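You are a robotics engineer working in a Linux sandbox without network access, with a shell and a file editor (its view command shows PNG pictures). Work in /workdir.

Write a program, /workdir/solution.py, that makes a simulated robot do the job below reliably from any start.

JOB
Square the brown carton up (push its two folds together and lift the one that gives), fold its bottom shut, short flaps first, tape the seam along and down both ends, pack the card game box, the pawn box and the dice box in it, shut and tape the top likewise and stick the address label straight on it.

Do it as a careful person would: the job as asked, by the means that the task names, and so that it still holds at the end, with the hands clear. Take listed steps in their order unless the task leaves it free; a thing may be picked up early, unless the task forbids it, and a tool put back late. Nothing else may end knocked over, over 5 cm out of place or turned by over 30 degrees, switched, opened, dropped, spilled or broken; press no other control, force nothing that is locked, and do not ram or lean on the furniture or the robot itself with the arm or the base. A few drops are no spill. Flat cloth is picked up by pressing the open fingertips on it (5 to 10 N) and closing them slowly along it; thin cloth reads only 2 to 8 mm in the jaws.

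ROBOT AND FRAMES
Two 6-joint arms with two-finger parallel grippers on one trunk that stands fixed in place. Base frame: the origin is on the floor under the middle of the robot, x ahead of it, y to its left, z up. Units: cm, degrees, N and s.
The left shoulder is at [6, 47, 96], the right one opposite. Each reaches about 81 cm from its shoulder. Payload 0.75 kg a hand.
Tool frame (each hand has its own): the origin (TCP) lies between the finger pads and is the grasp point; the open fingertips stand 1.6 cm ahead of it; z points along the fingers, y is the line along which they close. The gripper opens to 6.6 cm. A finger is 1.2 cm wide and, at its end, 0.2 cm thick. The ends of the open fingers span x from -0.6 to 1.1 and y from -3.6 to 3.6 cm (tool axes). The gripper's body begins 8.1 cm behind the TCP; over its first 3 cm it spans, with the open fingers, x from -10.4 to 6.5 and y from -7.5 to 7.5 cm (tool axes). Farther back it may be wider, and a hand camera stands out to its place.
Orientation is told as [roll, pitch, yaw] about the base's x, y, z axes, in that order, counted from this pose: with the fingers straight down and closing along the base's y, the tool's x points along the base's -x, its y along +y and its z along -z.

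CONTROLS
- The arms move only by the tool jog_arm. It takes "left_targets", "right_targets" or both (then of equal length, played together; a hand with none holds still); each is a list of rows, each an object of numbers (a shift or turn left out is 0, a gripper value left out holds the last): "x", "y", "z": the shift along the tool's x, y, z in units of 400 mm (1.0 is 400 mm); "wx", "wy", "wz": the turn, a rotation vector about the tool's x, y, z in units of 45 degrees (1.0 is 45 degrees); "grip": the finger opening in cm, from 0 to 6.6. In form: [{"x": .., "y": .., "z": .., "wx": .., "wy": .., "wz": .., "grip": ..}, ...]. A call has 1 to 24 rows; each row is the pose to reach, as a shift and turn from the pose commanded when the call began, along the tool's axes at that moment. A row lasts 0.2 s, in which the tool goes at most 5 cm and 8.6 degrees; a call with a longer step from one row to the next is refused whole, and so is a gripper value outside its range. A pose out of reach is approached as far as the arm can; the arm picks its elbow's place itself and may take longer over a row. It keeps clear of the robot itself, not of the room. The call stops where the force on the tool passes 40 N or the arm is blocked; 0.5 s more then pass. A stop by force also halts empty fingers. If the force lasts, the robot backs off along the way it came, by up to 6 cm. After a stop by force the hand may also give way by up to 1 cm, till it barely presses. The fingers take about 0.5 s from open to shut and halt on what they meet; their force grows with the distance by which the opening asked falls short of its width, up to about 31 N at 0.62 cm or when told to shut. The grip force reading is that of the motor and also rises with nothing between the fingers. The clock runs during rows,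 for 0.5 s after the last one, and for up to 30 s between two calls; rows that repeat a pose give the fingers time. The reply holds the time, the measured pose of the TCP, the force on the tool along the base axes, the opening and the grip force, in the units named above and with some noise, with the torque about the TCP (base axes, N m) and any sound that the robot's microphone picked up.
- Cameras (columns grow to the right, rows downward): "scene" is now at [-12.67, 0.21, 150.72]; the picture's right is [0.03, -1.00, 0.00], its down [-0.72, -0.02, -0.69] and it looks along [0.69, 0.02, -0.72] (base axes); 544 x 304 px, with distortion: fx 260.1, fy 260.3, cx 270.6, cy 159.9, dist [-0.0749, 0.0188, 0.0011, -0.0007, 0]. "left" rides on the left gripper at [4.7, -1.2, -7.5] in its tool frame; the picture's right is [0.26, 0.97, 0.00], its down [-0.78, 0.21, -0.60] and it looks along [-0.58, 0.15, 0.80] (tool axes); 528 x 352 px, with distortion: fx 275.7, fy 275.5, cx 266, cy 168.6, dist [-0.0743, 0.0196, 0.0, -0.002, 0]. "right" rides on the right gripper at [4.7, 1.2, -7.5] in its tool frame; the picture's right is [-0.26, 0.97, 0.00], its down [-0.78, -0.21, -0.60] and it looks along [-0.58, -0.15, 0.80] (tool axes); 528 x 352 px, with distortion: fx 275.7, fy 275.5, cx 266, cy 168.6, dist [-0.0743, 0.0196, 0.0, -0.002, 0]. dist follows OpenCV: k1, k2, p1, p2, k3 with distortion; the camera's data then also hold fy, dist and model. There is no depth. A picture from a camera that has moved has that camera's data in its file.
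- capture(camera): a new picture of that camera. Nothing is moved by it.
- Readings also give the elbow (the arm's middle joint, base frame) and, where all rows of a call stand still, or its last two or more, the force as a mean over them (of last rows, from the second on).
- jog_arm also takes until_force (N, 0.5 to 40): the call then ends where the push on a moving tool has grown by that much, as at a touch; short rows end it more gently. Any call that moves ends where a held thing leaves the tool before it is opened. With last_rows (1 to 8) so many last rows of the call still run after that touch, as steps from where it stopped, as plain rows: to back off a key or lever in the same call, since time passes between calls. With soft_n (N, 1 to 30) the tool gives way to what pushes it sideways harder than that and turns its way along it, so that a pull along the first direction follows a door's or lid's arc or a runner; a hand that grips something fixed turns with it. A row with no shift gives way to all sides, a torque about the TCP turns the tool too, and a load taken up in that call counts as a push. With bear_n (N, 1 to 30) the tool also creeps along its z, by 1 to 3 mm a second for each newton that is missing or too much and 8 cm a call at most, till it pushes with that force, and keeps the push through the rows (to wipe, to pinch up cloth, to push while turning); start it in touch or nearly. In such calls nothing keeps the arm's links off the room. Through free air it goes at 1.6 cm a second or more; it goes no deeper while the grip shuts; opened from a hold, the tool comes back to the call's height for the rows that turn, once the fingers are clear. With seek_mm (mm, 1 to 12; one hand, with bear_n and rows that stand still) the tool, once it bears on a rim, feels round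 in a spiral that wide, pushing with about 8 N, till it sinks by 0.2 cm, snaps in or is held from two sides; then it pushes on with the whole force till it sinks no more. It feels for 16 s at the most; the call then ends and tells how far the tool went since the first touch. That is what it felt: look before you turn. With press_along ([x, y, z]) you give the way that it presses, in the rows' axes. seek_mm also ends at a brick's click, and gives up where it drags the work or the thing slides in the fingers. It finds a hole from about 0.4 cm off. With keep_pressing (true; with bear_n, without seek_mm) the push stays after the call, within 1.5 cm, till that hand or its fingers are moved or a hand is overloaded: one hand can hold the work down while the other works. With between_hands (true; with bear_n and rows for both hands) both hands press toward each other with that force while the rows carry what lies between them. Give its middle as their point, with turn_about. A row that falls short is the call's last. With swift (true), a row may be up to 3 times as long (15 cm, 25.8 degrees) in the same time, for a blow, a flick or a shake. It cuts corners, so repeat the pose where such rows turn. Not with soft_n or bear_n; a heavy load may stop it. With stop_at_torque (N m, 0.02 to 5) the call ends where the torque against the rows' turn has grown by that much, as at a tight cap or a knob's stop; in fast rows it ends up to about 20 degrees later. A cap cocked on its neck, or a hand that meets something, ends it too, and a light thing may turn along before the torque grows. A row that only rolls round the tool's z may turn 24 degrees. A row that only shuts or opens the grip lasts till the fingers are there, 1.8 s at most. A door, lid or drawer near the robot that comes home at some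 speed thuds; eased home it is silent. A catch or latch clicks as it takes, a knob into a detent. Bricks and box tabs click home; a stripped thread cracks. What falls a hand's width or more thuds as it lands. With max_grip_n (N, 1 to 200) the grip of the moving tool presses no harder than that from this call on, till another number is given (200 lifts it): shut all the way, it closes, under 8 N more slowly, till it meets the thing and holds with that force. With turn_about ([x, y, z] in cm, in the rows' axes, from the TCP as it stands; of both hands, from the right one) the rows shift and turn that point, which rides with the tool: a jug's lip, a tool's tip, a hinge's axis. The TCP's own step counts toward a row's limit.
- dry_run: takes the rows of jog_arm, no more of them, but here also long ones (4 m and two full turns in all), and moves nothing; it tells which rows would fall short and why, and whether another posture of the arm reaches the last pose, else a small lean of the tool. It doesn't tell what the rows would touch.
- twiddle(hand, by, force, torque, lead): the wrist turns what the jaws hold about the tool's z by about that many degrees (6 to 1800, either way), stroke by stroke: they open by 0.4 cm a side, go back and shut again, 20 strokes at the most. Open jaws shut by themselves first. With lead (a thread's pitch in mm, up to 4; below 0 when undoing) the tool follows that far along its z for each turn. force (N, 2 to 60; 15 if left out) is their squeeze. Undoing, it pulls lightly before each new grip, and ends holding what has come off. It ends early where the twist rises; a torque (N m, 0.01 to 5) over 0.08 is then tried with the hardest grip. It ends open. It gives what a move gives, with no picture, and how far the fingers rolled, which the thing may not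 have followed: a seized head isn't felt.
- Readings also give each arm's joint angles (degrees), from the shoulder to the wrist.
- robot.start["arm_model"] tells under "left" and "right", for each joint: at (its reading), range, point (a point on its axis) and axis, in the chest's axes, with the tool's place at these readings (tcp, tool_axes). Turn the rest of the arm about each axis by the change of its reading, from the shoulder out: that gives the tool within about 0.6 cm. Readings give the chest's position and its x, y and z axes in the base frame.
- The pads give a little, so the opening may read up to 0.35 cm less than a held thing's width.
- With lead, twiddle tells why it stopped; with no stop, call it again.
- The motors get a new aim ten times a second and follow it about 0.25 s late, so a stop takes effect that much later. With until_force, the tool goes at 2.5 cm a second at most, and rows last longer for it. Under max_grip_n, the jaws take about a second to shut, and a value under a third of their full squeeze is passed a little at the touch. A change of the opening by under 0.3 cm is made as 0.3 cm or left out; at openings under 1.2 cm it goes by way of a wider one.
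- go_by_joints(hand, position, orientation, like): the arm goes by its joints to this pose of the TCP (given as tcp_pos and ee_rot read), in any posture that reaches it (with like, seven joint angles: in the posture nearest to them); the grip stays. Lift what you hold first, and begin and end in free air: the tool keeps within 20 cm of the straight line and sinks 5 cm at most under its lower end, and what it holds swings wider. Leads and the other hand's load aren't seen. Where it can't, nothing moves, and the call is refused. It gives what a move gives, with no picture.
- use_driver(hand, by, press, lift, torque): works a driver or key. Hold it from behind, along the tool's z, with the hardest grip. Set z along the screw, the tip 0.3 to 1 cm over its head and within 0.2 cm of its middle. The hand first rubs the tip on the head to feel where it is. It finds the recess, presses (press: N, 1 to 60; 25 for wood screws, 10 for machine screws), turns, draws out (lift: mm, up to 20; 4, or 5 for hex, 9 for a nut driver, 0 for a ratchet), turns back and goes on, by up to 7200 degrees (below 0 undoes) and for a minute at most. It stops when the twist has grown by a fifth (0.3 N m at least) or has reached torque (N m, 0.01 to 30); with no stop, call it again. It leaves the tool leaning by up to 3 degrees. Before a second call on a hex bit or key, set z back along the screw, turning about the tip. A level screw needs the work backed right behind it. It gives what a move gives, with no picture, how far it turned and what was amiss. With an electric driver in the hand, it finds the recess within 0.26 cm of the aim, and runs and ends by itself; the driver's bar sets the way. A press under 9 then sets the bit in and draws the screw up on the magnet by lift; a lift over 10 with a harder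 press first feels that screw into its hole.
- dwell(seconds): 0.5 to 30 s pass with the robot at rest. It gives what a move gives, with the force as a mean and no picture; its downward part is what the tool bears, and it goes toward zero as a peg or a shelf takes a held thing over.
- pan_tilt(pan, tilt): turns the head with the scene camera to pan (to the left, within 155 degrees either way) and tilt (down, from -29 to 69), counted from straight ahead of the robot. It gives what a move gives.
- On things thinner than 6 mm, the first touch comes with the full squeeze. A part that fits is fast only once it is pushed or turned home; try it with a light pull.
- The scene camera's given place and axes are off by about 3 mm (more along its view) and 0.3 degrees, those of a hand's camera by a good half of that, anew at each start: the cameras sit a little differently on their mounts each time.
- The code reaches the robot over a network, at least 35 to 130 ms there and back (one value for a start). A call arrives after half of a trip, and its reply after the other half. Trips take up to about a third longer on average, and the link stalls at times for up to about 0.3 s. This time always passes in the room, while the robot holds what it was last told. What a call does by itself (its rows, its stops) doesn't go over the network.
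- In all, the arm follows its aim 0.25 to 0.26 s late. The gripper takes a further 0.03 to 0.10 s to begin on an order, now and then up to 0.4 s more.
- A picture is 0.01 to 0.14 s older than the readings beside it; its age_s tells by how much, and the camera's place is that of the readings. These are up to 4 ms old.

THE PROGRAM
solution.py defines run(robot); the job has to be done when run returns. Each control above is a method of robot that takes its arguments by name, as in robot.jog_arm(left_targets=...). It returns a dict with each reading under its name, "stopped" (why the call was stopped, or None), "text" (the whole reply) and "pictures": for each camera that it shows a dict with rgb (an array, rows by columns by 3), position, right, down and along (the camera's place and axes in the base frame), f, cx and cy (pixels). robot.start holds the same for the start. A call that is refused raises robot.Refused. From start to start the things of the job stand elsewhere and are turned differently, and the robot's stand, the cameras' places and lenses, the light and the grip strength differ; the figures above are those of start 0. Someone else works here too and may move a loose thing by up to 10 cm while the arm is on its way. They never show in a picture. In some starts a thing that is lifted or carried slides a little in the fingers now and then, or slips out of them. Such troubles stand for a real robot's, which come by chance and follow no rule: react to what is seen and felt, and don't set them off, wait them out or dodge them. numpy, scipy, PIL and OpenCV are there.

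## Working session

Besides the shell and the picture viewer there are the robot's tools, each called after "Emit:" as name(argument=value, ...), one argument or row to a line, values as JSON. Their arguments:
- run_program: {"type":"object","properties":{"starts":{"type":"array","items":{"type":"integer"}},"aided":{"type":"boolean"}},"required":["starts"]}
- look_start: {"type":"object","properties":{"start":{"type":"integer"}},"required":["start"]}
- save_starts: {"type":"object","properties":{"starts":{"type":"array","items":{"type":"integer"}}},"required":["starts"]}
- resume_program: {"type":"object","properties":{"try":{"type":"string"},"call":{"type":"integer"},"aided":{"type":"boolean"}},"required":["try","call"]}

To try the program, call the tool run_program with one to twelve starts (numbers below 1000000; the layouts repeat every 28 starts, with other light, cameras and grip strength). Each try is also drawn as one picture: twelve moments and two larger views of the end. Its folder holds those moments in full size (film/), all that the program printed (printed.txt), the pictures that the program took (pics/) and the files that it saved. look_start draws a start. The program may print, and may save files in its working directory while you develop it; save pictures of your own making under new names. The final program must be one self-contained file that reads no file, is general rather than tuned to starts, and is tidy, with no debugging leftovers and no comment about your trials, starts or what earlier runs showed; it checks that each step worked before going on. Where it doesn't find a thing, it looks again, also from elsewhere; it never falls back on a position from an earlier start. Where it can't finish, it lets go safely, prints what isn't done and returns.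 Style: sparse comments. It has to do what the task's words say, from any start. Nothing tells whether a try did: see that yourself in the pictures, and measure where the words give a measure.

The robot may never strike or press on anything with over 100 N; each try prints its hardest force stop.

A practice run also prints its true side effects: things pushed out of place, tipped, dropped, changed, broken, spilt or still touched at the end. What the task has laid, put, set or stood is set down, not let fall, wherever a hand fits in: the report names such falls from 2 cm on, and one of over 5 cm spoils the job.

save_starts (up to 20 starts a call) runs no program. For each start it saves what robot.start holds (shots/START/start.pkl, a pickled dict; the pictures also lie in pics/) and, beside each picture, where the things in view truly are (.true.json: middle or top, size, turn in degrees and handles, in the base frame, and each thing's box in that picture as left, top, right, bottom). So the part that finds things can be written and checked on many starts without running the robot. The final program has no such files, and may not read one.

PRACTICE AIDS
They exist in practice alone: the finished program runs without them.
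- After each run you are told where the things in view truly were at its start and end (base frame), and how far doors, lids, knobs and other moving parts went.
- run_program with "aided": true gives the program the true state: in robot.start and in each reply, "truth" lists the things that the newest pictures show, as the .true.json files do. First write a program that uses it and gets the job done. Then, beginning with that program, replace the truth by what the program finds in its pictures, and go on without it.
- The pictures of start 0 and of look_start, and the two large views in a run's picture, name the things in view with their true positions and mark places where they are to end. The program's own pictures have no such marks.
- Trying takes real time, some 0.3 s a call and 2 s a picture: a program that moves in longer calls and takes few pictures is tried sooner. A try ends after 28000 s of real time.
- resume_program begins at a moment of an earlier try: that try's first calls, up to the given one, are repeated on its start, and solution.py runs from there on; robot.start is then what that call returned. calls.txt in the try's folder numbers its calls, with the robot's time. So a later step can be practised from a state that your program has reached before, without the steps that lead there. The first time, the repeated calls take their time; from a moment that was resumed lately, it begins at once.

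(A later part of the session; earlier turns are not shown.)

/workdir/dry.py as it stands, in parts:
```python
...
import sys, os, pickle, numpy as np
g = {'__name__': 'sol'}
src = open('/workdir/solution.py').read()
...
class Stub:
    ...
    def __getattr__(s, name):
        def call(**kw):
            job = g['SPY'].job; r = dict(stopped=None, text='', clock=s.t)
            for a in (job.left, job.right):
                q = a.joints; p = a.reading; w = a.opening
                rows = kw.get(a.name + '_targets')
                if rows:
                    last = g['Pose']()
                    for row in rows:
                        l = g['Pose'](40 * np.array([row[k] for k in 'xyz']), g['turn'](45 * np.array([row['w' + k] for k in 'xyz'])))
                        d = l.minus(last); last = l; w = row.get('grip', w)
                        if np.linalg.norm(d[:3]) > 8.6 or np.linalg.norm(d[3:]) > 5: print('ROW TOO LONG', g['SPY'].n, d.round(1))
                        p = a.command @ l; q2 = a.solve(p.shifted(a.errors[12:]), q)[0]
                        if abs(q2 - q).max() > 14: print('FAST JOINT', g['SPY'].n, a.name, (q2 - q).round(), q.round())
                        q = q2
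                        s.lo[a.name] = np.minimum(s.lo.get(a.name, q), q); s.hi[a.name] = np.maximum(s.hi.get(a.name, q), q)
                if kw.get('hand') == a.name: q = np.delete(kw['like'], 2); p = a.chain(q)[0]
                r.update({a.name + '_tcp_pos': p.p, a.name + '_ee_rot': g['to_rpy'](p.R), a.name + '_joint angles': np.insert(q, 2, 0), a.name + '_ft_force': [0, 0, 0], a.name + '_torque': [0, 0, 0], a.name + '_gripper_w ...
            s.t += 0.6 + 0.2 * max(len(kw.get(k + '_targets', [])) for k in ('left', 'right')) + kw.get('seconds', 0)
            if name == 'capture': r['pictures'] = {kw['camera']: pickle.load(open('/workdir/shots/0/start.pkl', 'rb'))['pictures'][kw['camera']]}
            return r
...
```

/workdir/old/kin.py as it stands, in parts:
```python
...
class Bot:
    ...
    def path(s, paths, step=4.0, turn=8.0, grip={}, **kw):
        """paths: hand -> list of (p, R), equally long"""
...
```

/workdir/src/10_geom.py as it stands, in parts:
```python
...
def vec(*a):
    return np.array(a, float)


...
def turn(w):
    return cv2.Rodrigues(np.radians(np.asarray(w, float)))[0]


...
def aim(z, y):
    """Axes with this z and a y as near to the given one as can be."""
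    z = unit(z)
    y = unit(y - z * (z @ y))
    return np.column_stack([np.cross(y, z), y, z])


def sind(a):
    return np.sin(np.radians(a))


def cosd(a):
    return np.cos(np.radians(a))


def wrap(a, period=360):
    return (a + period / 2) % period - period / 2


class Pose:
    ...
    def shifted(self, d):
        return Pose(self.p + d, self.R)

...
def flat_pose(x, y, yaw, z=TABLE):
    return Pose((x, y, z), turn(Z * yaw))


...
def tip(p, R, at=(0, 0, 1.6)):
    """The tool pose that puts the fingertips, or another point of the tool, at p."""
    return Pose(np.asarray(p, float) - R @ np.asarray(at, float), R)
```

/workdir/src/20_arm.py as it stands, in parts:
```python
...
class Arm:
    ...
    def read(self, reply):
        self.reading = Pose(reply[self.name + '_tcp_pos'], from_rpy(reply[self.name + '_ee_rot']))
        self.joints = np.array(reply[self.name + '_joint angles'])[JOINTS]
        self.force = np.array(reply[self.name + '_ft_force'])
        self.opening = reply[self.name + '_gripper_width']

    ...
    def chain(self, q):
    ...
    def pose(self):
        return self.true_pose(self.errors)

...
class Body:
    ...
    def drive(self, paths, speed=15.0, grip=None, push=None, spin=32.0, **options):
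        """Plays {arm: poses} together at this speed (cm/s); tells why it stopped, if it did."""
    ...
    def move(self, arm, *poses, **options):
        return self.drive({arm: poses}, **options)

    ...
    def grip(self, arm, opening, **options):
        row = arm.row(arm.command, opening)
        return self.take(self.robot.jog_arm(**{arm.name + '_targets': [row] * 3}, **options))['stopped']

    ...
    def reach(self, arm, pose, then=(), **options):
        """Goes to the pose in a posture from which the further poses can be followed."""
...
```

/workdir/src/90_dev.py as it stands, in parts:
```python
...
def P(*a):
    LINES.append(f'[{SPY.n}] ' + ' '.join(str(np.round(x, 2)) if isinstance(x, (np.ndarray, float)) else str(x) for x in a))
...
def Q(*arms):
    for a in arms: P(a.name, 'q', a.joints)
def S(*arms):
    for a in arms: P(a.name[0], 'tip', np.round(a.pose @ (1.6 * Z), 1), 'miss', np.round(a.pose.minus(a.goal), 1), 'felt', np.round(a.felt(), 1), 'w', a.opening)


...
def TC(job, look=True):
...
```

```bash
cd /workdir && cat > shape.py <<'EOF'
# rough point clouds of the arms for offline clearance checks
import numpy as np
from scipy.spatial import cKDTree
def box(x, y, z, step=1.0):
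    g = np.stack(np.meshgrid(*(np.linspace(a, b, max(2, int((b - a) / step) + 1)) for a, b in (x, y, z)), indexing='ij'), -1)
    m = np.zeros(g.shape[:3], bool); m[[0, -1]] = True; m[:, [0, -1]] = True; m[:, :, [0, -1]] = True
    return g[m]
FIXED = dict(rail=box((-2.5, 2.5), (-7.6, 7.6), (-10.3, -7.6)), d405=box((-11.5, -6.5), (-3, 3), (-14, -9.5)), mount=box((-7, -2.5), (-1.5, 1.5), (-14, -11)),
             cam=box((2.5, 6.4), (-2.5, 2.5), (-9.5, -7.3)), body=box((-2.5, 2.5), (-3.5, 3.5), (-22, -10.3)))
def hand(w):
    pts = []
    for z in np.arange(1.6, -7.7, -0.6):
        f = min(1, (1.6 - z) / 6.6); hx = 0.55 + 2.25 * f; y0 = w / 2 + 0.07 * (1.6 - z); y1 = y0 + 0.2 + 2.1 * f
        pts += [(x, s * y, z) for s in (-1, 1) for x in np.linspace(-hx, hx, 3 + int(hx)) for y in (y0, y1)]
    return dict(FIXED, finger=np.array(pts))
def tube(a, b, r):
    d = (b - a) / np.linalg.norm(b - a); u = np.cross(d, [0.3, 0.5, 0.8]); u /= np.linalg.norm(u); v = np.cross(d, u)
    return np.array([a + (b - a) * t + r * (np.cos(k) * u + np.sin(k) * v) for t in np.linspace(0, 1, 20) for k in np.arange(8) * np.pi / 4])
def cloud(arm, q, w):
    tool, points, _ = arm.chain(q)
    parts = {k: tool @ v for k, v in hand(w).items()}
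    parts['forearm'] = tube(points[2], tool @ np.array([0, 0, -20.]), 3); parts['upper'] = tube(points[1], points[2], 3.5)
    return parts
def gap(a, b):
    pa, pb = np.vstack(list(a.values())), np.vstack(list(b.values()))
    na, nb = (np.repeat(list(x), [len(v) for v in x.values()]) for x in (a, b))
    d, i = cKDTree(pb).query(pa); k = d.argmin()
    return round(float(d[k]), 1), str(na[k]), str(nb[i[k]])
EOF
python3 - <<'EOF'
s=open('/workdir/dry.py').read()
s=s.replace("g = {'__name__': 'sol'}","sys.path.insert(0, '/workdir'); import shape\ng = {'__name__': 'sol'}")
s=s.replace("            for a in (job.left, job.right):\n                q = a.joints;","            tr = {}\n            for a in (job.left, job.right):\n                tr[a] = [(a.joints, a.opening)]\n                q = a.joints;")
s=s.replace("                        q = q2\n","                        q = q2; tr[a].append((q, w))\n")
s=s.replace("            s.t += 0.6","""            n = max(map(len, tr.values())); worst = {}
            for k in sorted(set(range(1, n, 3)) | {n - 1} - {0}):
                cl = {a: shape.cloud(a, t[min(k, len(t) - 1)][0] + a.errors[:6], t[min(k, len(t) - 1)][1]) for a, t in tr.items()}
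                found = {'arms': shape.gap(*cl.values())}
                for a, c in cl.items():
                    found[a.name + ' table'] = min((round(float((v[:, 2] - np.where(v[:, 0] < 21, 83.3, 75.9)).min()), 1) + 1.5 * (p == 'finger'), p) for p, v in c.items())
                    for key, ob in job.__dict__.get('obstacles', {}).items(): found[a.name + ' ' + key] = shape.gap({p: v for p, v in c.items() if p != 'finger'}, {key: ob})
                for key, f in found.items(): worst[key] = min(worst.get(key, f), f)
            for key, f in worst.items():
                if f[0] < (2.5 if key == 'arms' else 1.2): print('NEAR', g['SPY'].n + 1, key, *f)
            s.t += 0.6""")
open('/workdir/dry.py','w').write(s)
EOF
cat > exp/b.py <<'EOF'
def upright(j):
    """frame on the wall tops, y along the seam"""
    c = TC(j)
    if isinstance(c, Pose): return c
    return flat_pose(*c.pose.p[:2], wrap(c.pose.yaw + 90, 180), c.pose.p[2] + 4.95)
def toward(az, pitch): return vec(cosd(az) * cosd(pitch), sind(az) * cosd(pitch), -sind(pitch))
def swivel(j, F, G):
    R = j.right
    def at(K, up=0): return K @ tip(vec(-8.2, 0, 5.5 + up), aim(-Z, X))
    way = [at(F, 6), at(F)] + [at(F.toward(G, t).shifted(1.5 * Z)) for t in np.linspace(0, 1, 7)] + [at(G)]
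    j.reach(R, way[0], way[1:], grip=4)
    j.move(R, way[1], speed=8); j.grip(R, 0); S(R)
    j.move(R, *way[2:-1], speed=8); S(R); TC(j)
    j.move(R, way[-1], speed=3); j.grip(R, 4)
    j.move(R, at(G, 6), speed=8)
def experiment(j):
    L, R = j.left, j.right
    F = upright(j)
    j.drive({a: [a.goal.shifted(vec(0, 4 * a.side, 5))] for a in (L, R)})
    j.move(L, L.goal.shifted(vec(-5, 12, 0)))
    G = j.planned = flat_pose(42, -14, 90, F.p[2])
    swivel(j, F, G)
    F = upright(j); F = flat_pose(*F.p[:2], wrap(F.yaw - 90, 180), F.p[2]); P(F.p, F.yaw)
    w = 2.8
    def at(arm, a, off=0.0, up=0, r=6.0, roll=0, w=w):
        s = arm.side
        z = toward(-50, 45) if s > 0 else toward(90, 48)
        Rt = aim(z, Y)
        if roll: Rt = Pose(R=Rt).toward(Pose(R=aim(z, np.cross(Z, z))), roll).R
        p = vec(-4 if s > 0 else 0, s * (8.2 - r * sind(a) + (0.2 + off) * cosd(a)), r * cosd(a) + (0.2 + off) * sind(a) + up)
        return F @ tip(p, Rt, (0.5 if s > 0 else 0, s * w / 2, 1.6))
    def both(*angles, **k): return {a: [at(a, x, **k) for x in angles] for a in (L, R)}
    for a in (R, L): j.reach(a, at(a, 0, 2, up=5), [at(a, x) for x in (0, 30, 60, 90)], grip=w)
    j.drive(both(0, off=1), speed=8); S(L, R); Q(L, R); TC(j)
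    for a in (10, 20, 35, 50, 70, 90, 96):
        j.drive(both(a), speed=4); S(L, R); k = TC(j)
EOF
./mk exp/b.py 032_start0 85
```

```text
ok time 37
left [  42.    2.   42.  -22.   36. -136.] [67. 40. 89. 25. 77. 66.]
right [   9.    1.   66. -145.  -93.   -3.] [ 45.  16. 102.  48.  99. 118.]
```

Emit:
resume_program(
  try="032_start0",
  call=85,
  aided=true,
)

```text
start 0: the program ran to its end; ended at 169 s after 32 calls; force stops 0; side effects: swap carton back bottom is still touched; swap carton front bottom is still touched; picture: runs/033_start0/film.png
truly, at the start (base frame, cm): card game box middle [38.0, 9.3, 77.0], turned -94.0 degrees; brown carton inside top [42.0, -8.8, 84.2], turned -97.0 degrees; pawn box middle [53.7, 5.5, 77.4], turned -16.0 degrees; dice box middle [33.9, 17.3, 76.9], turned -115.0 degrees; address label middle [60.5, 16.8, 83.4], turned -97.0 degrees; brown carton front bottom flap middle [37.4, -8.3, 76.1], turned to 0.0 degrees (shut 90.0, open 0.0); brown carton left bottom flap middle [38.1, -5.3, 76.7], turned to 0.0 degrees (shut 90.0, open 0.0); brown carton back bottom flap middle [35.6, -24.2, 77.0], turned to 0.0 degrees (shut 90.0, open 0.0); brown carton left wall middle [46.8, -6.3, 76.7], turned to 2.0 degrees (shut 90.0, open 0.0); brown carton back wall middle [44.6, -25.2, 77.0], turned to 178.0 degrees (shut 90.0, open 0.0); packing board middle [47.5, -17.5, 75.4], turned -97.0 degrees; label feeder middle [63.1, 16.5, 79.6], turned -97.0 degrees; brown carton left top flap middle [55.5, -7.3, 76.7], turned to 0.0 degrees (shut 90.0, open 0.0); brown carton front top flap middle [55.5, -10.4, 76.1], turned to 0.0 degrees (shut 90.0, open 0.0); brown carton back top flap middle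 [53.7, -26.2, 77.0], turned to 0.0 degrees (shut 90.0, open 0.0)
truly, at the end (base frame, cm): brown carton middle [45.8, -8.3, 89.0], turned -173.0 degrees; card game box middle [38.0, 9.3, 77.0], turned -94.0 degrees; brown carton inside top [46.8, -16.4, 93.5], turned -173.0 degrees; pawn box middle [54.8, 5.1, 77.4], turned -13.0 degrees; dice box middle [33.9, 17.3, 76.9], turned -115.0 degrees; address label middle [60.5, 16.8, 83.4], turned -97.0 degrees; brown carton back bottom flap middle [47.7, -24.3, 98.2], turned to 4.2 degrees (shut 90.0, open 0.0); brown carton front bottom flap middle [45.8, -8.7, 98.2], turned to 4.8 degrees (shut 90.0, open 0.0); brown carton right bottom flap middle [39.4, -17.3, 95.4], turned to 66.2 degrees (shut 90.0, open 0.0); brown carton back wall middle [47.8, -24.6, 89.0], turned to 90.1 degrees (shut 90.0, open 0.0); brown carton left bottom flap middle [54.3, -15.5, 95.6], turned to 62.0 degrees (shut 90.0, open 0.0); brown carton right wall middle [35.7, -17.8, 89.0], turned to 89.9 degrees (shut 90.0, open 0.0); brown carton left wall middle [57.9, -15.1, 89.0], turned to 89.9 degrees (shut 90.0, open 0.0); brown carton back top flap middle [47.8, -24.5, 79.9], turned to 1.2 degrees (shut 90.0, open 0.0); brown carton front top flap middle [45.8, -8.3, 79.9], turned to -0.1 degrees (shut 90.0, open 0.0); brown carton right top flap middle [35.7, -17.8, 80.3], turned to 0.0 degrees (shut 90.0, open 0.0)
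truly, parts that move: brown carton front bottom flap turns from 90 (shut) to 0 (open) degrees: 0 at the start, -7.2 to 5.2 on the way, 4.8 at the end; brown carton left bottom flap turns from 90 (shut) to 0 (open) degrees: 0 at the start, 0 to 115.2 on the way, 62 at the end; brown carton back bottom flap turns from 90 (shut) to 0 (open) degrees: 0 at the start, -4.7 to 5.8 on the way, 4.2 at the end; brown carton left wall turns from 90 (shut) to 0 (open) degrees: 2 at the start, 2 to 89.9 on the way, 89.9 at the end; brown carton back wall turns from 90 (shut) to 0 (open) degrees: 178 at the start, 90.1 to 178 on the way, 90.1 at the end; brown carton left top flap turns from 90 (shut) to 0 (open) degrees: 0 at the start, 0 to 0 on the way, -0 at the end; brown carton front top flap turns from 90 (shut) to 0 (open) degrees: 0 at the start, -2 to 2.4 on the way, -0.1 at the end; brown carton back top flap turns from 90 (shut) to 0 (open) degrees: 0 at the start, 0 to 2.9 on the way, 1.2 at the end
```

```bash
cd /workdir && ./lg
```

```text
runs/033_start0
[86]   C [ 44.3 -14.6  89. ] yaw -75.5 z [ 0.  0. -1.] th 87.6 bottom l=62 r=66 f=-1 b=-2 top l=-0 r=0 b=2
[92] r tip [ 36.3 -16.8  99.5] miss [-0.1  0.1  0.  -0.  -0.1  0. ] felt [ 0.6  0.7 -0.1] w 0.24
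[93] r tip [ 42.1 -22.2 100.8] miss [-0.  -0.  -0.   0.1 -0.  -0.2] felt [-1.1 -0.5  2.1] w 0.24
[94]   C [ 42.2 -14.4  89.9] yaw -0.3 z [-0.   -0.05 -1.  ] th 86.6 bottom l=62 r=66 f=-1 b=-2 top l=-0 r=0 b=1
[98]   C [ 42.2 -14.   89. ] yaw -0.7 z [ 0.  0. -1.] th 87.5 bottom l=62 r=66 f=-1 b=0 top l=-0 r=0 b=0
[98] [ 42.17 -14.    93.99] -0.75
[102] l tip [ 38.2  -5.8 100.7] miss [ 0.2  0.1  0.2 -0.1 -0.1 -0.2] felt [ 2.9 -4.5 -3.8] w 2.79
[102] r tip [ 41.9 -22.4 100.7] miss [-0.   0.3  0.2 -0.1 -0.1 -0.2] felt [ 0.8  0.7 -0.6] w 2.84
[102] left q [ 62.9  23.7  76.3 -16.4  36.6  58.5]
[102] right q [ 15.7   5.  101.6  44.   68.5  -1.4]
[103]   C [ 42.2 -14.   89. ] yaw -0.7 z [-0.  0. -1.] th 87.5 bottom l=62 r=66 f=-1 b=0 top r=0 f=0 b=0
[104] l tip [ 38.6  -7.4 100.7] miss [ 0.6  0.1  0.6  0.4  0.4 -0.2] felt [ 2.2 -5.3 -2.1] w 2.81
[104] r tip [ 42.6 -21.1 100.8] miss [-0.1 -0.  -1.4  0.5 -0.8 -0.1] felt [-1.3  2.6 -2.4] w 2.87
[105]   C [ 42.7 -14.3  89. ] yaw -1.9 z [-0. -0. -1.] th 89.4 bottom l=62 r=66 f=4 b=5 top r=0 f=1 b=0
[106] l tip [ 39.1  -7.9 100.6] miss [ 1.  -0.1  1.   0.9  0.9  0.1] felt [  4.3 -10.4  -3.3] w 2.9
[106] r tip [ 43.4 -21.3 100.8] miss [-0.5 -0.8 -2.7  1.3 -2.   0.2] felt [-1.2  7.3 -4.9] w 2.93
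[107]   C [ 43.3 -14.5  89. ] yaw -1.0 z [-0.  0. -1.] th 89.7 bottom l=62 r=66 f=5 b=6 top r=0 f=0 b=0
[108] l tip [ 40.3  -8.4 100.6] miss [ 0.9 -0.5  2.1  2.   1.7  0.7] felt [  3.6 -13.1  -4.3] w 2.98
[108] r tip [ 45.  -21.8 100.8] miss [-0.6 -2.1 -5.1  2.7 -3.9  0.8] felt [ -0.6  15.8 -11.5] w 2.95
[109]   C [ 44.6 -15.   89. ] yaw 0.3 z [-0.  0. -1.] th 89.7 bottom l=62 r=66 f=5 b=6 top r=0 f=-0 b=1
[110] STOPPED jog_arm stopped in row 2 (right hand): the arm was blocked (hand on something outside); the commanded pose is now the measured one
[110] l tip [ 41.   -9.2 100.6] miss [0. 0. 0. 0. 0. 0.] felt [ 0. -0. -0.] w 2.79
[110] r tip [ 46.4 -22.7 100.7] miss [0. 0. 0. 0. 0. 0.] felt [-0. -0.  0.] w 2.86
[111]   C [ 45.7 -15.7  89. ] yaw 3.1 z [-0.  0. -1.] th 89.7 bottom l=62 r=66 f=5 b=5 top r=0 f=-1 b=2
[112] STOPPED jog_arm stopped in row 11 (right hand): the arm was blocked (hand on something outside); the commanded pose is now the measured one
[112] l tip [ 41.6  -9.8 100.6] miss [0. 0. 0. 0. 0. 0.] felt [-0. -0.  0.] w 2.79
[112] r tip [ 47.5 -23.2 100.5] miss [0. 0. 0. 0. 0. 0.] felt [-0. -0.  0.] w 2.86
[113]   C [ 46.5 -16.2  89. ] yaw 4.9 z [-0.  0. -1.] th 89.7 bottom l=62 r=66 f=5 b=5 top r=0 f=-2 b=3
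[114] STOPPED jog_arm stopped in row 12 (right hand): the arm was blocked (hand on something outside); the commanded pose is now the measured one
[114] l tip [ 41.8  -9.9 100.5] miss [0. 0. 0. 0. 0. 0.] felt [-0. -0.  0.] w 2.79
[114] r tip [ 48.  -23.3  99.6] miss [0. 0. 0. 0. 0. 0.] felt [-0. -0.  0.] w 2.88
[115]   C [ 46.9 -16.1  89. ] yaw 6.1 z [-0.  0. -1.] th 89.9 bottom l=62 r=66 f=5 b=5 top r=0 f=-0 b=1
[116] STOPPED jog_arm stopped in row 11 (right hand): the arm was blocked; the commanded pose is now the measured one
[116] l tip [ 42.  -10.  100.4] miss [0. 0. 0. 0. 0. 0.] felt [-0. -0.  0.] w 2.79
[116] r tip [ 48.4 -23.5  99.6] miss [0. 0. 0. 0. 0. 0.] felt [-0. -0.  0.] w 2.9
[117]   C [ 47.2 -16.3  89. ] yaw 7.0 z [ 0.  0. -1.] th 89.9 bottom l=62 r=66 f=5 b=4 top r=0 f=-0 b=1
[117] real time 66.35
```

```bash
cd /workdir && cat > exp/common.py <<'EOF'
def upright(j):
    """frame on the wall tops, y along the seam"""
    c = TC(j)
    if isinstance(c, Pose): return c
    return flat_pose(*c.pose.p[:2], wrap(c.pose.yaw + 90, 180), c.pose.p[2] + 4.95)
def toward(az, pitch): return vec(cosd(az) * cosd(pitch), sind(az) * cosd(pitch), -sind(pitch))
def swivel(j, F, G):
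    R = j.right
    def at(K, up=0): return K @ tip(vec(-8.2, 0, 5.5 + up), aim(-Z, X))
    way = [at(F, 6), at(F)] + [at(F.toward(G, t).shifted(1.5 * Z)) for t in np.linspace(0, 1, 7)] + [at(G)]
    j.reach(R, way[0], way[1:], grip=4)
    j.move(R, way[1], speed=8); j.grip(R, 0); S(R)
    j.move(R, *way[2:-1], speed=8); S(R); TC(j)
    j.move(R, way[-1], speed=3); j.grip(R, 4)
    j.move(R, at(G, 6), speed=8)
EOF
sed -i 's#cat $1; }#cat exp/common.py $1; }#' mk
cat > exp/b.py <<'EOF'
def experiment(j):
    L, R = j.left, j.right
    F = j.planned = upright(j)
    def at(arm, a, off=0.0, up=0):
        s = arm.side
        if s > 0: a = min(a, 122); r = 4.8; Rt = aim(toward(-90, 60), Z)
        else: r = 4.6; Rt = aim(toward(90, np.interp(a, [100, 160], [75, 98])), vec(cosd(30), sind(30), 0)) @ turn(Z * 0)
        p = vec(0, s * (11.2 - r * sind(a) + (0.3 + off) * cosd(a)), -0.3 + r * cosd(a) + (0.3 + off) * sind(a) + up)
        return F @ tip(p, Rt)
    def both(*angles, **k): return {a: [at(a, x, **k) for x in angles] for a in (L, R)}
    P(at(R, 90).R[:, 0])
    for a in (R, L): j.reach(a, at(a, 60, 2, up=4), [at(a, x) for x in (60, 90, 130, 160)], grip=0)
    j.drive(both(60, 75, 90, 105, 120), speed=4); S(L, R); TC(j)
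    for a in (130, 140, 150, 160):
        j.drive(both(a), speed=3); S(L, R); k = TC(j)
    j.robot.dwell(seconds=10); TC(j)
    j.drive(both(140, 120, 100, 80, 60), speed=4); TC(j)
    j.drive(both(60, off=2, up=4)); TC(j)
EOF
./mk exp/b.py 032_start0 85; grep -m1 '^\[86\] \[' tmp/dry/log.txt
```

```text
ok time 30
right [24. 18. 69. -8. 74. 66.] [34. 27. 82. 16. 90. 79.]
left [  53.   41.   25.    7.   58. -117.] [  55.   48.   48.   11.   79. -111.]
[86] [-0.68  0.69  0.23]
```

Emit:
resume_program(
  try="032_start0",
  call=85,
  aided=true,
)

```text
start 0: the program ran to its end; ended at 158 s after 20 calls; force stops 0; side effects: none; picture: runs/034_start0/film.png
truly, at the start (base frame, cm): card game box middle [38.0, 9.3, 77.0], turned -94.0 degrees; brown carton inside top [42.0, -8.8, 84.2], turned -97.0 degrees; pawn box middle [53.7, 5.5, 77.4], turned -16.0 degrees; dice box middle [33.9, 17.3, 76.9], turned -115.0 degrees; address label middle [60.5, 16.8, 83.4], turned -97.0 degrees; brown carton front bottom flap middle [37.4, -8.3, 76.1], turned to 0.0 degrees (shut 90.0, open 0.0); brown carton left bottom flap middle [38.1, -5.3, 76.7], turned to 0.0 degrees (shut 90.0, open 0.0); brown carton back bottom flap middle [35.6, -24.2, 77.0], turned to 0.0 degrees (shut 90.0, open 0.0); brown carton left wall middle [46.8, -6.3, 76.7], turned to 2.0 degrees (shut 90.0, open 0.0); brown carton back wall middle [44.6, -25.2, 77.0], turned to 178.0 degrees (shut 90.0, open 0.0); packing board middle [47.5, -17.5, 75.4], turned -97.0 degrees; label feeder middle [63.1, 16.5, 79.6], turned -97.0 degrees; brown carton left top flap middle [55.5, -7.3, 76.7], turned to 0.0 degrees (shut 90.0, open 0.0); brown carton front top flap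 middle [55.5, -10.4, 76.1], turned to 0.0 degrees (shut 90.0, open 0.0); brown carton back top flap middle [53.7, -26.2, 77.0], turned to 0.0 degrees (shut 90.0, open 0.0)
truly, at the end (base frame, cm): brown carton middle [51.9, -13.0, 89.0], turned 104.0 degrees; card game box middle [38.0, 9.3, 77.0], turned -94.0 degrees; brown carton inside top [44.0, -15.1, 93.5], turned 104.0 degrees; pawn box middle [54.8, 5.1, 77.4], turned -13.0 degrees; dice box middle [33.9, 17.3, 76.9], turned -115.0 degrees; address label middle [60.5, 16.8, 83.4], turned -97.0 degrees; brown carton right bottom flap middle [42.0, -7.5, 95.4], turned to 66.3 degrees (shut 90.0, open 0.0); brown carton left bottom flap middle [45.8, -21.6, 93.7], turned to 90.9 degrees (shut 90.0, open 0.0); brown carton front bottom flap middle [52.0, -13.0, 98.2], turned to -1.4 degrees (shut 90.0, open 0.0); brown carton back bottom flap middle [35.8, -16.5, 98.2], turned to -1.5 degrees (shut 90.0, open 0.0); brown carton right wall middle [41.2, -3.9, 89.0], turned to 87.6 degrees (shut 90.0, open 0.0); brown carton left wall middle [46.7, -25.6, 89.0], turned to 87.6 degrees (shut 90.0, open 0.0); brown carton back wall middle [35.9, -16.4, 89.0], turned to 92.4 degrees (shut 90.0, open 0.0); brown carton right top flap middle [41.2, -3.9, 80.3], turned to 0.0 degrees (shut 90.0, open 0.0); brown carton left top flap middle [46.7, -25.6, 80.3], turned to -0.0 degrees (shut 90.0, open 0.0); brown carton back top flap middle [36.0, -16.4, 79.9], turned to 0.9 degrees (shut 90.0, open 0.0)
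truly, parts that move: brown carton front bottom flap turns from 90 (shut) to 0 (open) degrees: 0 at the start, -1.4 to 0 on the way, -1.4 at the end; brown carton left bottom flap turns from 90 (shut) to 0 (open) degrees: 0 at the start, 0 to 149.3 on the way, 90.9 at the end; brown carton back bottom flap turns from 90 (shut) to 0 (open) degrees: 0 at the start, -1.5 to 0 on the way, -1.5 at the end; brown carton left wall turns from 90 (shut) to 0 (open) degrees: 2 at the start, 2 to 87.6 on the way, 87.6 at the end; brown carton back wall turns from 90 (shut) to 0 (open) degrees: 178 at the start, 92.4 to 178 on the way, 92.4 at the end; brown carton left top flap turns from 90 (shut) to 0 (open) degrees: 0 at the start, 0 to 0 on the way, -0 at the end; brown carton front top flap turns from 90 (shut) to 0 (open) degrees: 0 at the start, 0 to 0 on the way, 0 at the end; brown carton back top flap turns from 90 (shut) to 0 (open) degrees: 0 at the start, 0 to 1.6 on the way, 0.9 at the end
```

```bash
cd /workdir && ./lg
```

```text
runs/034_start0
[86]   C [ 44.3 -14.6  89. ] yaw -75.5 z [ 0.  0. -1.] th 87.6 bottom l=62 r=66 f=-1 b=-2 top l=-0 r=0 b=2
[86] [-0.68  0.69  0.23]
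[90] l tip [42.7 -8.2 92.3] miss [-0.8 -0.5  0.1  0.1 -0.2  0.7] felt [-0.1  0.2 -1.7] w 0.0
[90] r tip [ 46.1 -21.3  91.9] miss [ 0.2 -0.3 -0.2  0.1  0.1  0.3] felt [ 0.4  0.2 -1.9] w 0.0
[91]   C [ 44.4 -14.6  89. ] yaw -75.5 z [ 0.  0. -1.] th 87.4 bottom l=117 r=111 f=-1 b=-2 top l=-0 r=0 b=1
[92] l tip [42.6 -8.1 92.3] miss [-0.9 -0.5 -0.1  0.  -0.3  0.9] felt [ 0.5 -0.6 -3.1] w 0.0
[92] r tip [ 46.2 -21.5  91.3] miss [ 0.4 -0.4 -0.   0.1  0.3  0.4] felt [ 0.5 -0.2 -4.1] w 0.0
[93]   C [ 44.4 -14.6  89. ] yaw -75.5 z [ 0.  0. -1.] th 87.4 bottom l=125 r=111 f=-1 b=-2 top l=-0 r=0 b=1
[94] l tip [42.6 -8.1 92.3] miss [-0.9 -0.5 -0.1  0.  -0.3  0.9] felt [ 0.5 -0.6 -3.1] w 0.0
[94] r tip [ 46.3 -21.9  90.6] miss [ 0.4 -0.3  0.3  0.   0.5  0.2] felt [ 0.5 -0.6 -5. ] w 0.0
[95]   C [ 44.4 -14.6  89. ] yaw -75.5 z [ 0.  0. -1.] th 87.4 bottom l=135 r=111 f=-1 b=-2 top l=-0 r=0 b=1
[96] l tip [42.6 -8.1 92.3] miss [-0.9 -0.5 -0.1  0.  -0.3  0.9] felt [ 0.5 -0.6 -3.1] w 0.0
[96] r tip [ 46.2 -22.   90.1] miss [ 0.6 -0.3  0.8 -0.2  0.9  0.2] felt [ 0.5 -1.9 -5.7] w 0.0
[97]   C [ 44.4 -14.6  89. ] yaw -75.5 z [ 0.  0. -1.] th 87.4 bottom l=140 r=111 f=-1 b=-2 top l=-0 r=0 b=1
[98] l tip [42.6 -8.1 92.3] miss [-0.9 -0.5 -0.1  0.  -0.3  0.9] felt [ 0.5 -0.6 -3.1] w 0.0
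[98] r tip [ 46.4 -22.6  89.7] miss [ 0.9 -0.3  0.9 -0.3  1.   0.2] felt [ 0.2 -2.4 -3. ] w 0.0
[99]   C [ 44.4 -14.6  89. ] yaw -75.5 z [ 0.  0. -1.] th 87.4 bottom l=149 r=111 f=-1 b=-2 top l=-0 r=0 b=1
[101]   C [ 44.4 -14.6  89. ] yaw -75.5 z [ 0.  0. -1.] th 87.4 bottom l=149 r=111 f=-1 b=-2 top l=-0 r=0 b=1
[103]   C [ 44.3 -14.6  89. ] yaw -75.8 z [ 0.  0. -1.] th 87.6 bottom l=91 r=66 f=-1 b=-2 top l=-0 r=0 b=1
[105]   C [ 44.3 -14.6  89. ] yaw -75.8 z [ 0.  0. -1.] th 87.6 bottom l=91 r=66 f=-1 b=-2 top l=-0 r=0 b=1
[105] real time 47.44
```

```bash
cd /workdir && cat >> exp/common.py <<'EOF'
def crease(j, F, s, depth=3.3, to=2.5):
    R = j.right
    def at(up, w): return F @ tip(vec(2.0, s * (11.6 - w / 2), up - 0.3), aim(toward(0, 76), Y))
    j.reach(R, at(10.5, 6.0), [at(-depth, 6.0)], grip=6.6)
    j.move(R, at(4, 6.0), speed=10); j.move(R, at(-depth, 6.0), speed=6); S(R); TC(j)
    for w in np.linspace(6.6, to, 4)[1:]: j.move(R, at(-depth, w), grip=w, speed=4)
    S(R); TC(j)
    for w in np.linspace(to, 6.6, 3)[1:]: j.move(R, at(-depth, min(w, 6)), grip=w, speed=6)
    j.move(R, at(10.5, 6.0), speed=10); TC(j)
EOF
cat > exp/b.py <<'EOF'
def experiment(j):
    L, R = j.left, j.right
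    F = j.planned = upright(j)
    j.drive({a: [a.goal.shifted(vec(0, 4 * a.side, 5))] for a in (L, R)})
    j.move(L, L.goal.shifted(vec(-5, 15, 0)))
    for s in (-1, 1): crease(j, F, s)
    F = upright(j)
    G = j.planned = flat_pose(42, -14, 90, F.p[2])
    swivel(j, F, G)
    F = upright(j); F = flat_pose(*F.p[:2], wrap(F.yaw - 90, 180), F.p[2]); P(F.p, F.yaw)
    w = 2.8
    def at(arm, a, off=0.0, up=0, r=6.0, roll=0, w=w):
        s = arm.side
        z = toward(-50, 45) if s > 0 else toward(90, 48)
        Rt = aim(z, Y)
        if roll: Rt = Pose(R=Rt).toward(Pose(R=aim(z, np.cross(Z, z))), roll).R
        p = vec(-4 if s > 0 else 0, s * (8.2 - r * sind(a) + (0.2 + off) * cosd(a)), r * cosd(a) + (0.2 + off) * sind(a) + up)
        return F @ tip(p, Rt, (0.5 if s > 0 else 0, s * w / 2, 1.6))
    def both(*angles, **k): return {a: [at(a, x, **k) for x in angles] for a in (L, R)}
    for a in (R, L): j.reach(a, at(a, 0, 2, up=5), [at(a, x) for x in (0, 30, 60, 90)], grip=w)
    j.drive(both(0, off=1), speed=8); S(L, R); Q(L, R); TC(j)
    for a in (10, 20, 35, 50, 70, 90, 96):
        if j.drive(both(a), speed=4): break
        S(L, R); k = TC(j)
EOF
./mk exp/b.py 032_start0 85
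```

```text
ok time 66
left [  38.   -2.   42.  -22.   35. -140.] [67. 40. 92. 27. 77. 66.]
right [   9.    1.   34. -145.  -93.   -3.] [ 52.  37. 102.  48.  99. 119.]
```

Emit:
resume_program(
  try="032_start0",
  call=85,
  aided=true,
)

```text
start 0: the program ran to its end; ended at 189 s after 52 calls; force stops 0; side effects: swap carton back bottom is still touched; swap carton front bottom is still touched; picture: runs/035_start0/film.png
truly, at the start (base frame, cm): card game box middle [38.0, 9.3, 77.0], turned -94.0 degrees; brown carton inside top [42.0, -8.8, 84.2], turned -97.0 degrees; pawn box middle [53.7, 5.5, 77.4], turned -16.0 degrees; dice box middle [33.9, 17.3, 76.9], turned -115.0 degrees; address label middle [60.5, 16.8, 83.4], turned -97.0 degrees; brown carton front bottom flap middle [37.4, -8.3, 76.1], turned to 0.0 degrees (shut 90.0, open 0.0); brown carton left bottom flap middle [38.1, -5.3, 76.7], turned to 0.0 degrees (shut 90.0, open 0.0); brown carton back bottom flap middle [35.6, -24.2, 77.0], turned to 0.0 degrees (shut 90.0, open 0.0); brown carton left wall middle [46.8, -6.3, 76.7], turned to 2.0 degrees (shut 90.0, open 0.0); brown carton back wall middle [44.6, -25.2, 77.0], turned to 178.0 degrees (shut 90.0, open 0.0); packing board middle [47.5, -17.5, 75.4], turned -97.0 degrees; label feeder middle [63.1, 16.5, 79.6], turned -97.0 degrees; brown carton left top flap middle [55.5, -7.3, 76.7], turned to 0.0 degrees (shut 90.0, open 0.0); brown carton front top flap middle [55.5, -10.4, 76.1], turned to 0.0 degrees (shut 90.0, open 0.0); brown carton back top flap middle [53.7, -26.2, 77.0], turned to 0.0 degrees (shut 90.0, open 0.0)
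truly, at the end (base frame, cm): brown carton middle [44.6, -8.2, 89.0], turned -173.0 degrees; card game box middle [38.0, 9.3, 77.0], turned -94.0 degrees; brown carton inside top [45.7, -16.3, 93.5], turned -173.0 degrees; pawn box middle [54.8, 5.1, 77.4], turned -13.0 degrees; dice box middle [33.9, 17.3, 76.9], turned -115.0 degrees; brown carton back bottom flap middle [46.5, -23.8, 98.1], turned to 9.1 degrees (shut 90.0, open 0.0); brown carton front bottom flap middle [44.7, -9.0, 98.1], turned to 11.3 degrees (shut 90.0, open 0.0); brown carton right bottom flap middle [38.5, -17.3, 94.6], turned to 77.2 degrees (shut 90.0, open 0.0); brown carton back wall middle [46.6, -24.4, 89.0], turned to 90.6 degrees (shut 90.0, open 0.0); brown carton left bottom flap middle [52.7, -15.3, 94.5], turned to 79.6 degrees (shut 90.0, open 0.0); brown carton right wall middle [34.5, -17.8, 89.0], turned to 89.4 degrees (shut 90.0, open 0.0); brown carton left wall middle [56.7, -14.8, 89.0], turned to 89.4 degrees (shut 90.0, open 0.0); brown carton back top flap middle [46.6, -24.3, 79.9], turned to 1.7 degrees (shut 90.0, open 0.0); brown carton front top flap middle [44.6, -8.1, 79.9], turned to -1.4 degrees (shut 90.0, open 0.0); brown carton right top flap middle [34.5, -17.7, 80.3], turned to 0.0 degrees (shut 90.0, open 0.0); brown carton left top flap middle [56.7, -14.8, 80.3], turned to -0.0 degrees (shut 90.0, open 0.0)
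truly, parts that move: brown carton front bottom flap turns from 90 (shut) to 0 (open) degrees: 0 at the start, -1.4 to 12.4 on the way, 11.3 at the end; brown carton left bottom flap turns from 90 (shut) to 0 (open) degrees: 0 at the start, 0 to 150 on the way, 79.6 at the end; brown carton back bottom flap turns from 90 (shut) to 0 (open) degrees: 0 at the start, -2.6 to 13.7 on the way, 9.1 at the end; brown carton left wall turns from 90 (shut) to 0 (open) degrees: 2 at the start, 2 to 90.1 on the way, 89.4 at the end; brown carton back wall turns from 90 (shut) to 0 (open) degrees: 178 at the start, 89.9 to 178 on the way, 90.6 at the end; brown carton left top flap turns from 90 (shut) to 0 (open) degrees: 0 at the start, 0 to 0 on the way, -0 at the end; brown carton front top flap turns from 90 (shut) to 0 (open) degrees: 0 at the start, -1.4 to 1 on the way, -1.4 at the end; brown carton back top flap turns from 90 (shut) to 0 (open) degrees: 0 at the start, 0 to 1.7 on the way, 1.7 at the end
```

```bash
cd /workdir && ./lg
```

```text
runs/035_start0
[86]   C [ 44.3 -14.6  89. ] yaw -75.5 z [ 0.  0. -1.] th 87.6 bottom l=62 r=66 f=-1 b=-2 top l=-0 r=0 b=2
[92] r tip [ 48.5 -22.5  90.7] miss [-0.2 -0.1 -0.4  0.1 -0.1  0.3] felt [ 3.9  2.6 -7.2] w 6.59
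[93]   C [ 44.3 -14.6  89. ] yaw -75.4 z [ 0.  0. -1.] th 87.5 bottom l=121 r=66 f=-1 b=-2 top l=-0 b=2
[96] STOPPED jog_arm stopped in row 1 (right hand): the held thing left the tool; the commanded pose is now the measured one
[96] r tip [ 48.8 -24.1  90.3] miss [0. 0. 0. 0. 0. 0.] felt [-0. -0. -0.] w 2.41
[97]   C [ 43.7 -14.9  89.1] yaw -73.0 z [-0. -0. -1.] th 87.1 bottom l=150 r=66 f=-1 b=-1 top l=-0 b=1
[101]   C [ 43.8 -14.9  89. ] yaw -73.2 z [ 0.  0. -1.] th 87.6 bottom l=97 r=66 f=-1 b=-1 top l=-0 b=1
[104] r tip [44.  -5.4 91.4] miss [ 0.8 -1.2  0.5 -0.1  0.4  1. ] felt [ 0.7 -0.2 -9.1] w 6.59
[105]   C [ 43.8 -14.8  89. ] yaw -73.1 z [ 0. -0. -1.] th 87.6 bottom l=80 r=118 f=-1 b=-1 top r=0 b=1
[108] STOPPED jog_arm stopped in row 1 (right hand): the held thing left the tool; the commanded pose is now the measured one
[108] r tip [43.9 -3.9 91.3] miss [0. 0. 0. 0. 0. 0.] felt [-0. -0.  0.] w 2.51
[109]   C [ 43.8 -14.4  89. ] yaw -73.6 z [ 0. -0. -1.] th 87.4 bottom l=80 r=141 f=-1 b=-1 top r=0 b=1
[113]   C [ 43.9 -14.3  89. ] yaw -73.9 z [ 0. -0. -1.] th 87.6 bottom l=80 r=77 f=-1 b=-1 top l=-0 r=0 b=1
[114]   C [ 43.9 -14.3  89. ] yaw -73.9 z [ 0. -0. -1.] th 87.6 bottom l=80 r=77 f=-1 b=-1 top l=-0 r=0 b=1
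[117] r tip [ 36.1 -16.8 100.3] miss [ 1.4 -0.9 -0.3  0.1 -0.2  0.9] felt [-2.6 -2.  -0.6] w 0.25
[118] r tip [ 42.  -22.1 101.7] miss [ 1.1 -0.5  0.1  0.   0.   0.7] felt [-0.1 -0.1 -5.7] w 0.24
[119]   C [ 42.2 -14.1  90.1] yaw -0.1 z [ 0.03 -0.04 -1.  ] th 87.4 bottom l=80 r=77 f=-1 b=-3 top l=-0 r=0 b=1
[123]   C [ 42.5 -14.1  89. ] yaw -0.7 z [ 0.  0. -1.] th 87.4 bottom l=80 r=77 f=-1 b=-1 top l=-0 r=0 b=1
[123] [ 42.54 -14.07  93.99] -0.68
[127] l tip [ 39.   -6.  100.2] miss [ 0.3  0.1  0.2  0.3 -0.2 -0.7] felt [-1.9  2.7  1.6] w 2.79
[127] r tip [ 42.5 -22.4 101.6] miss [ 1.  -0.8 -0.   0.1 -0.   0.6] felt [ 0.5  1.4 -5.8] w 2.84
[127] left q [ 62.3  25.1  75.1 -15.8  36.4  57.6]
[127] right q [ 15.1   5.1 100.4  44.9  68.8  -2. ]
[128]   C [ 42.5 -14.1  89. ] yaw -0.6 z [ 0.  0. -1.] th 87.4 bottom l=80 r=77 f=-1 b=-1 top r=0 f=1 b=1
[129] l tip [ 39.1  -7.7 100.1] miss [ 0.6  0.1  0.5  0.4  0.2 -0.8] felt [-1.9  1.7  1.2] w 2.81
[129] r tip [ 43.1 -21.1 101.6] miss [ 1.  -0.6 -1.1  0.6 -0.7  0.8] felt [ 2.1  5.5 -9.1] w 2.87
[130]   C [ 42.9 -14.3  89. ] yaw -0.5 z [ 0.  0. -1.] th 88.6 bottom l=80 r=77 f=6 b=5 top l=-0 r=0 f=1 b=1
[131] l tip [ 39.3  -8.5 100. ] miss [ 0.6  0.   0.6  0.7  0.4 -0.6] felt [-2.2  1.5  1.9] w 2.84
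[131] r tip [ 43.5 -20.7 101.6] miss [ 0.8 -1.  -1.9  1.  -1.4  0.9] felt [  1.6   7.6 -10. ] w 2.88
[132]   C [ 43.2 -14.6  89. ] yaw -0.8 z [ 0.  0. -1.] th 89.7 bottom l=80 r=77 f=12 b=11 top l=-0 r=0 f=-0 b=1
[133] l tip [ 40.1  -9.3 100. ] miss [ 0.7 -0.4  1.4  1.4  1.   0.1] felt [ 1.6 -7.3 -2.6] w 2.93
[133] r tip [ 45.  -21.1 101.6] miss [ 0.7 -2.7 -4.2  2.3 -3.2  1.6] felt [  0.2  14.1 -15.5] w 2.93
[134]   C [ 44.3 -15.2  89. ] yaw 1.8 z [ 0. -0. -1.] th 90.0 bottom l=80 r=78 f=12 b=13 top l=-0 r=0 f=-0 b=1
[135] l tip [ 40.6  -9.9 100. ] miss [ 0.3 -0.8  2.   2.   1.5  1.1] felt [  2.2 -10.1  -3.8] w 2.98
[135] r tip [ 46.2 -21.7 100.9] miss [ 0.5 -3.5 -6.1  3.5 -4.9  2. ] felt [  0.8  21.5 -21.2] w 2.98
[136]   C [ 45.1 -15.6  89. ] yaw 4.2 z [ 0.  0. -1.] th 90.1 bottom l=80 r=78 f=12 b=14 top l=-0 r=0 f=-1 b=1
[137] STOPPED jog_arm stopped in row 3 (right hand): the arm was blocked (hand on something outside); the commanded pose is now the measured one
[137] real time 96.84
```

```bash
cd /workdir && python3 - <<'EOF'
s=open('/workdir/exp/common.py').read()
i=s.index('def crease')
s=s[:i]+'''def crease(j, F, s, depth=3.8, to=2.4, hold=0, times=1):
    R = j.right
    def at(up, w): return F @ tip(vec(2.0, s * (11.6 - w / 2), up - 0.3), aim(toward(0, 76), Y))
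    j.reach(R, at(10.5, 6.0), [at(-depth, 6.0)], grip=6.6)
    j.move(R, at(4, 6.0), speed=10)
    for _ in range(times):
        j.move(R, at(-depth, 6.0), speed=6)
        j.move(R, at(-depth, 4.5), grip=4.5, speed=4); j.move(R, at(-depth, to), grip=to, speed=4)
        if hold: j.robot.dwell(seconds=hold)
        TC(j)
        j.move(R, at(-depth, 6), grip=6.6, speed=6); j.move(R, at(3, 6), speed=8); TC(j)
    j.move(R, at(10.5, 6.0), speed=10)
'''
open('/workdir/exp/common.py','w').write(s)
EOF
cat > exp/b.py <<'EOF'
def experiment(j):
    L, R = j.left, j.right
    F = j.planned = upright(j)
    j.drive({a: [a.goal.shifted(vec(0, 4 * a.side, 5))] for a in (L, R)})
    j.move(L, L.goal.shifted(vec(-5, 15, 0)))
    crease(j, F, -1, hold=25); crease(j, F, 1, times=4)
    F = upright(j)
    G = j.planned = flat_pose(42, -14, 90, F.p[2])
    swivel(j, F, G); TC(j)
EOF
./mk exp/b.py 032_start0 85
```

```text
ok time 90
left [  38.   -2.   42.   16.   67. -140.] [  51.   33.   89.   23.   77. -124.]
right [   9.    9.   34. -145.  -93.    2.] [ 52.  38.  93.   0.  99. 119.]
```

Emit:
resume_program(
  try="032_start0",
  call=85,
  aided=true,
)

```text
start 0: the program ran to its end; ended at 218 s after 56 calls; force stops 0; side effects: none; picture: runs/036_start0/film.png
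truly, at the start (base frame, cm): card game box middle [38.0, 9.3, 77.0], turned -94.0 degrees; brown carton inside top [42.0, -8.8, 84.2], turned -97.0 degrees; pawn box middle [53.7, 5.5, 77.4], turned -16.0 degrees; dice box middle [33.9, 17.3, 76.9], turned -115.0 degrees; address label middle [60.5, 16.8, 83.4], turned -97.0 degrees; brown carton front bottom flap middle [37.4, -8.3, 76.1], turned to 0.0 degrees (shut 90.0, open 0.0); brown carton left bottom flap middle [38.1, -5.3, 76.7], turned to 0.0 degrees (shut 90.0, open 0.0); brown carton back bottom flap middle [35.6, -24.2, 77.0], turned to 0.0 degrees (shut 90.0, open 0.0); brown carton left wall middle [46.8, -6.3, 76.7], turned to 2.0 degrees (shut 90.0, open 0.0); brown carton back wall middle [44.6, -25.2, 77.0], turned to 178.0 degrees (shut 90.0, open 0.0); packing board middle [47.5, -17.5, 75.4], turned -97.0 degrees; label feeder middle [63.1, 16.5, 79.6], turned -97.0 degrees; brown carton left top flap middle [55.5, -7.3, 76.7], turned to 0.0 degrees (shut 90.0, open 0.0); brown carton front top flap middle [55.5, -10.4, 76.1], turned to 0.0 degrees (shut 90.0, open 0.0); brown carton back top flap middle [53.7, -26.2, 77.0], turned to 0.0 degrees (shut 90.0, open 0.0)
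truly, at the end (base frame, cm): brown carton middle [42.6, -6.0, 89.0], turned -180.0 degrees; card game box middle [38.0, 9.3, 77.0], turned -94.0 degrees; brown carton inside top [42.7, -14.2, 93.5], turned -180.0 degrees; pawn box middle [54.8, 5.1, 77.4], turned -13.0 degrees; dice box middle [33.9, 17.3, 76.9], turned -115.0 degrees; address label middle [60.5, 16.8, 83.4], turned -97.0 degrees; brown carton back bottom flap middle [42.0, -22.4, 98.2], turned to -0.9 degrees (shut 90.0, open 0.0); brown carton right bottom flap middle [35.2, -14.4, 94.3], turned to 81.5 degrees (shut 90.0, open 0.0); brown carton left bottom flap middle [49.5, -14.0, 93.5], turned to 93.3 degrees (shut 90.0, open 0.0); brown carton back wall middle [42.0, -22.3, 89.0], turned to 92.4 degrees (shut 90.0, open 0.0); brown carton front bottom flap middle [42.6, -5.9, 98.2], turned to -1.4 degrees (shut 90.0, open 0.0); brown carton right wall middle [31.1, -14.2, 89.0], turned to 87.6 degrees (shut 90.0, open 0.0); brown carton left wall middle [53.5, -14.1, 89.0], turned to 87.6 degrees (shut 90.0, open 0.0); brown carton back top flap middle [42.0, -22.3, 79.9], turned to -0.0 degrees (shut 90.0, open 0.0); brown carton right top flap middle [31.1, -14.2, 80.3], turned to 0.0 degrees (shut 90.0, open 0.0); brown carton left top flap middle [53.5, -14.1, 80.3], turned to -0.0 degrees (shut 90.0, open 0.0)
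truly, parts that move: brown carton front bottom flap turns from 90 (shut) to 0 (open) degrees: 0 at the start, -1.4 to 0 on the way, -1.4 at the end; brown carton left bottom flap turns from 90 (shut) to 0 (open) degrees: 0 at the start, 0 to 153.5 on the way, 93.3 at the end; brown carton back bottom flap turns from 90 (shut) to 0 (open) degrees: 0 at the start, -2.5 to 0 on the way, -0.9 at the end; brown carton left wall turns from 90 (shut) to 0 (open) degrees: 2 at the start, 2 to 87.6 on the way, 87.6 at the end; brown carton back wall turns from 90 (shut) to 0 (open) degrees: 178 at the start, 92.4 to 178 on the way, 92.4 at the end; brown carton left top flap turns from 90 (shut) to 0 (open) degrees: 0 at the start, 0 to 0 on the way, -0 at the end; brown carton front top flap turns from 90 (shut) to 0 (open) degrees: 0 at the start, 0 to 0 on the way, 0 at the end; brown carton back top flap turns from 90 (shut) to 0 (open) degrees: 0 at the start, -4.1 to 1.6 on the way, -0 at the end
```

```bash
cd /workdir && ./lg | cut -c1-110
```

```text
runs/036_start0
[86]   C [ 44.3 -14.6  89. ] yaw -75.5 z [ 0.  0. -1.] th 87.6 bottom l=62 r=66 f=-1 b=-2 top l=-0 r=0 b=2
[94] STOPPED jog_arm stopped in row 2 (right hand): the held thing left the tool; the commanded pose is now th
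[96]   C [ 43.5 -14.6  89. ] yaw -72.3 z [ 0.  0. -1.] th 86.9 bottom l=154 r=66 f=-1 b=-1 top l=-0 b=1
[99]   C [ 43.5 -14.6  89. ] yaw -72.2 z [ 0.  0. -1.] th 87.2 bottom l=120 r=66 f=-1 b=-1 top l=-0 b=1
[106]   C [ 43.5 -14.5  89. ] yaw -74.1 z [ 0. -0. -1.] th 87.6 bottom l=94 r=146 f=-1 b=-1 top r=0 b=1
[109]   C [ 43.5 -14.2  89. ] yaw -73.8 z [ 0. -0. -1.] th 87.6 bottom l=94 r=76 f=-1 b=-1 top r=0 b=1
[113]   C [ 44.1 -13.5  89.4] yaw -73.8 z [ 0.01 -0.04 -1.  ] th 87.6 bottom l=94 r=100 f=-1 b=-1 top r=0 b=-4
[116]   C [ 43.8 -14.1  89. ] yaw -74.0 z [ 0.  0. -1.] th 87.6 bottom l=93 r=76 f=-1 b=-1 top r=0 b=-1
[120]   C [ 44.  -13.4  89.5] yaw -73.9 z [ 0.01 -0.04 -1.  ] th 87.6 bottom l=93 r=97 f=-1 b=-1 top r=0 b=-3
[123]   C [ 43.7 -14.2  89. ] yaw -74.7 z [ 0.  0. -1.] th 87.6 bottom l=93 r=76 f=-1 b=-1 top r=0 b=-0
[126] STOPPED jog_arm stopped in row 2 (right hand): the held thing left the tool; the commanded pose is now t
[127]   C [ 43.9 -14.6  89. ] yaw -74.5 z [ 0. -0. -1.] th 87.6 bottom l=93 r=147 f=-1 b=-1 top r=0 b=-0
[130]   C [ 43.9 -14.3  89. ] yaw -74.3 z [ 0.  0. -1.] th 87.6 bottom l=93 r=82 f=-1 b=-1 top r=0 b=-0
[132]   C [ 43.9 -14.4  89. ] yaw -74.4 z [ 0. -0. -1.] th 87.6 bottom l=93 r=82 f=-1 b=-1 top l=-0 r=0 b=-0
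[135] r tip [ 36.  -16.5 100.2] miss [ 1.3 -0.7 -0.3 -0.   0.   0.7] felt [-2.  -2.1 -2. ] w 0.24
[136] r tip [ 42.1 -22.2 101.6] miss [ 1.1 -0.6 -0.2  0.1  0.   0.6] felt [-1.  -0.6 -3.8] w 0.24
[137]   C [ 42.6 -14.1  90.2] yaw -0.3 z [ 0.03 -0.03 -1.  ] th 87.6 bottom l=93 r=82 f=-1 b=-2 top l=-0 r=0 b
[141]   C [ 42.7 -14.   89. ] yaw 0.3 z [-0.  0. -1.] th 87.6 bottom l=93 r=82 f=-1 b=-1 top l=-0 r=0 b=-0
[141] real time 172.22
```

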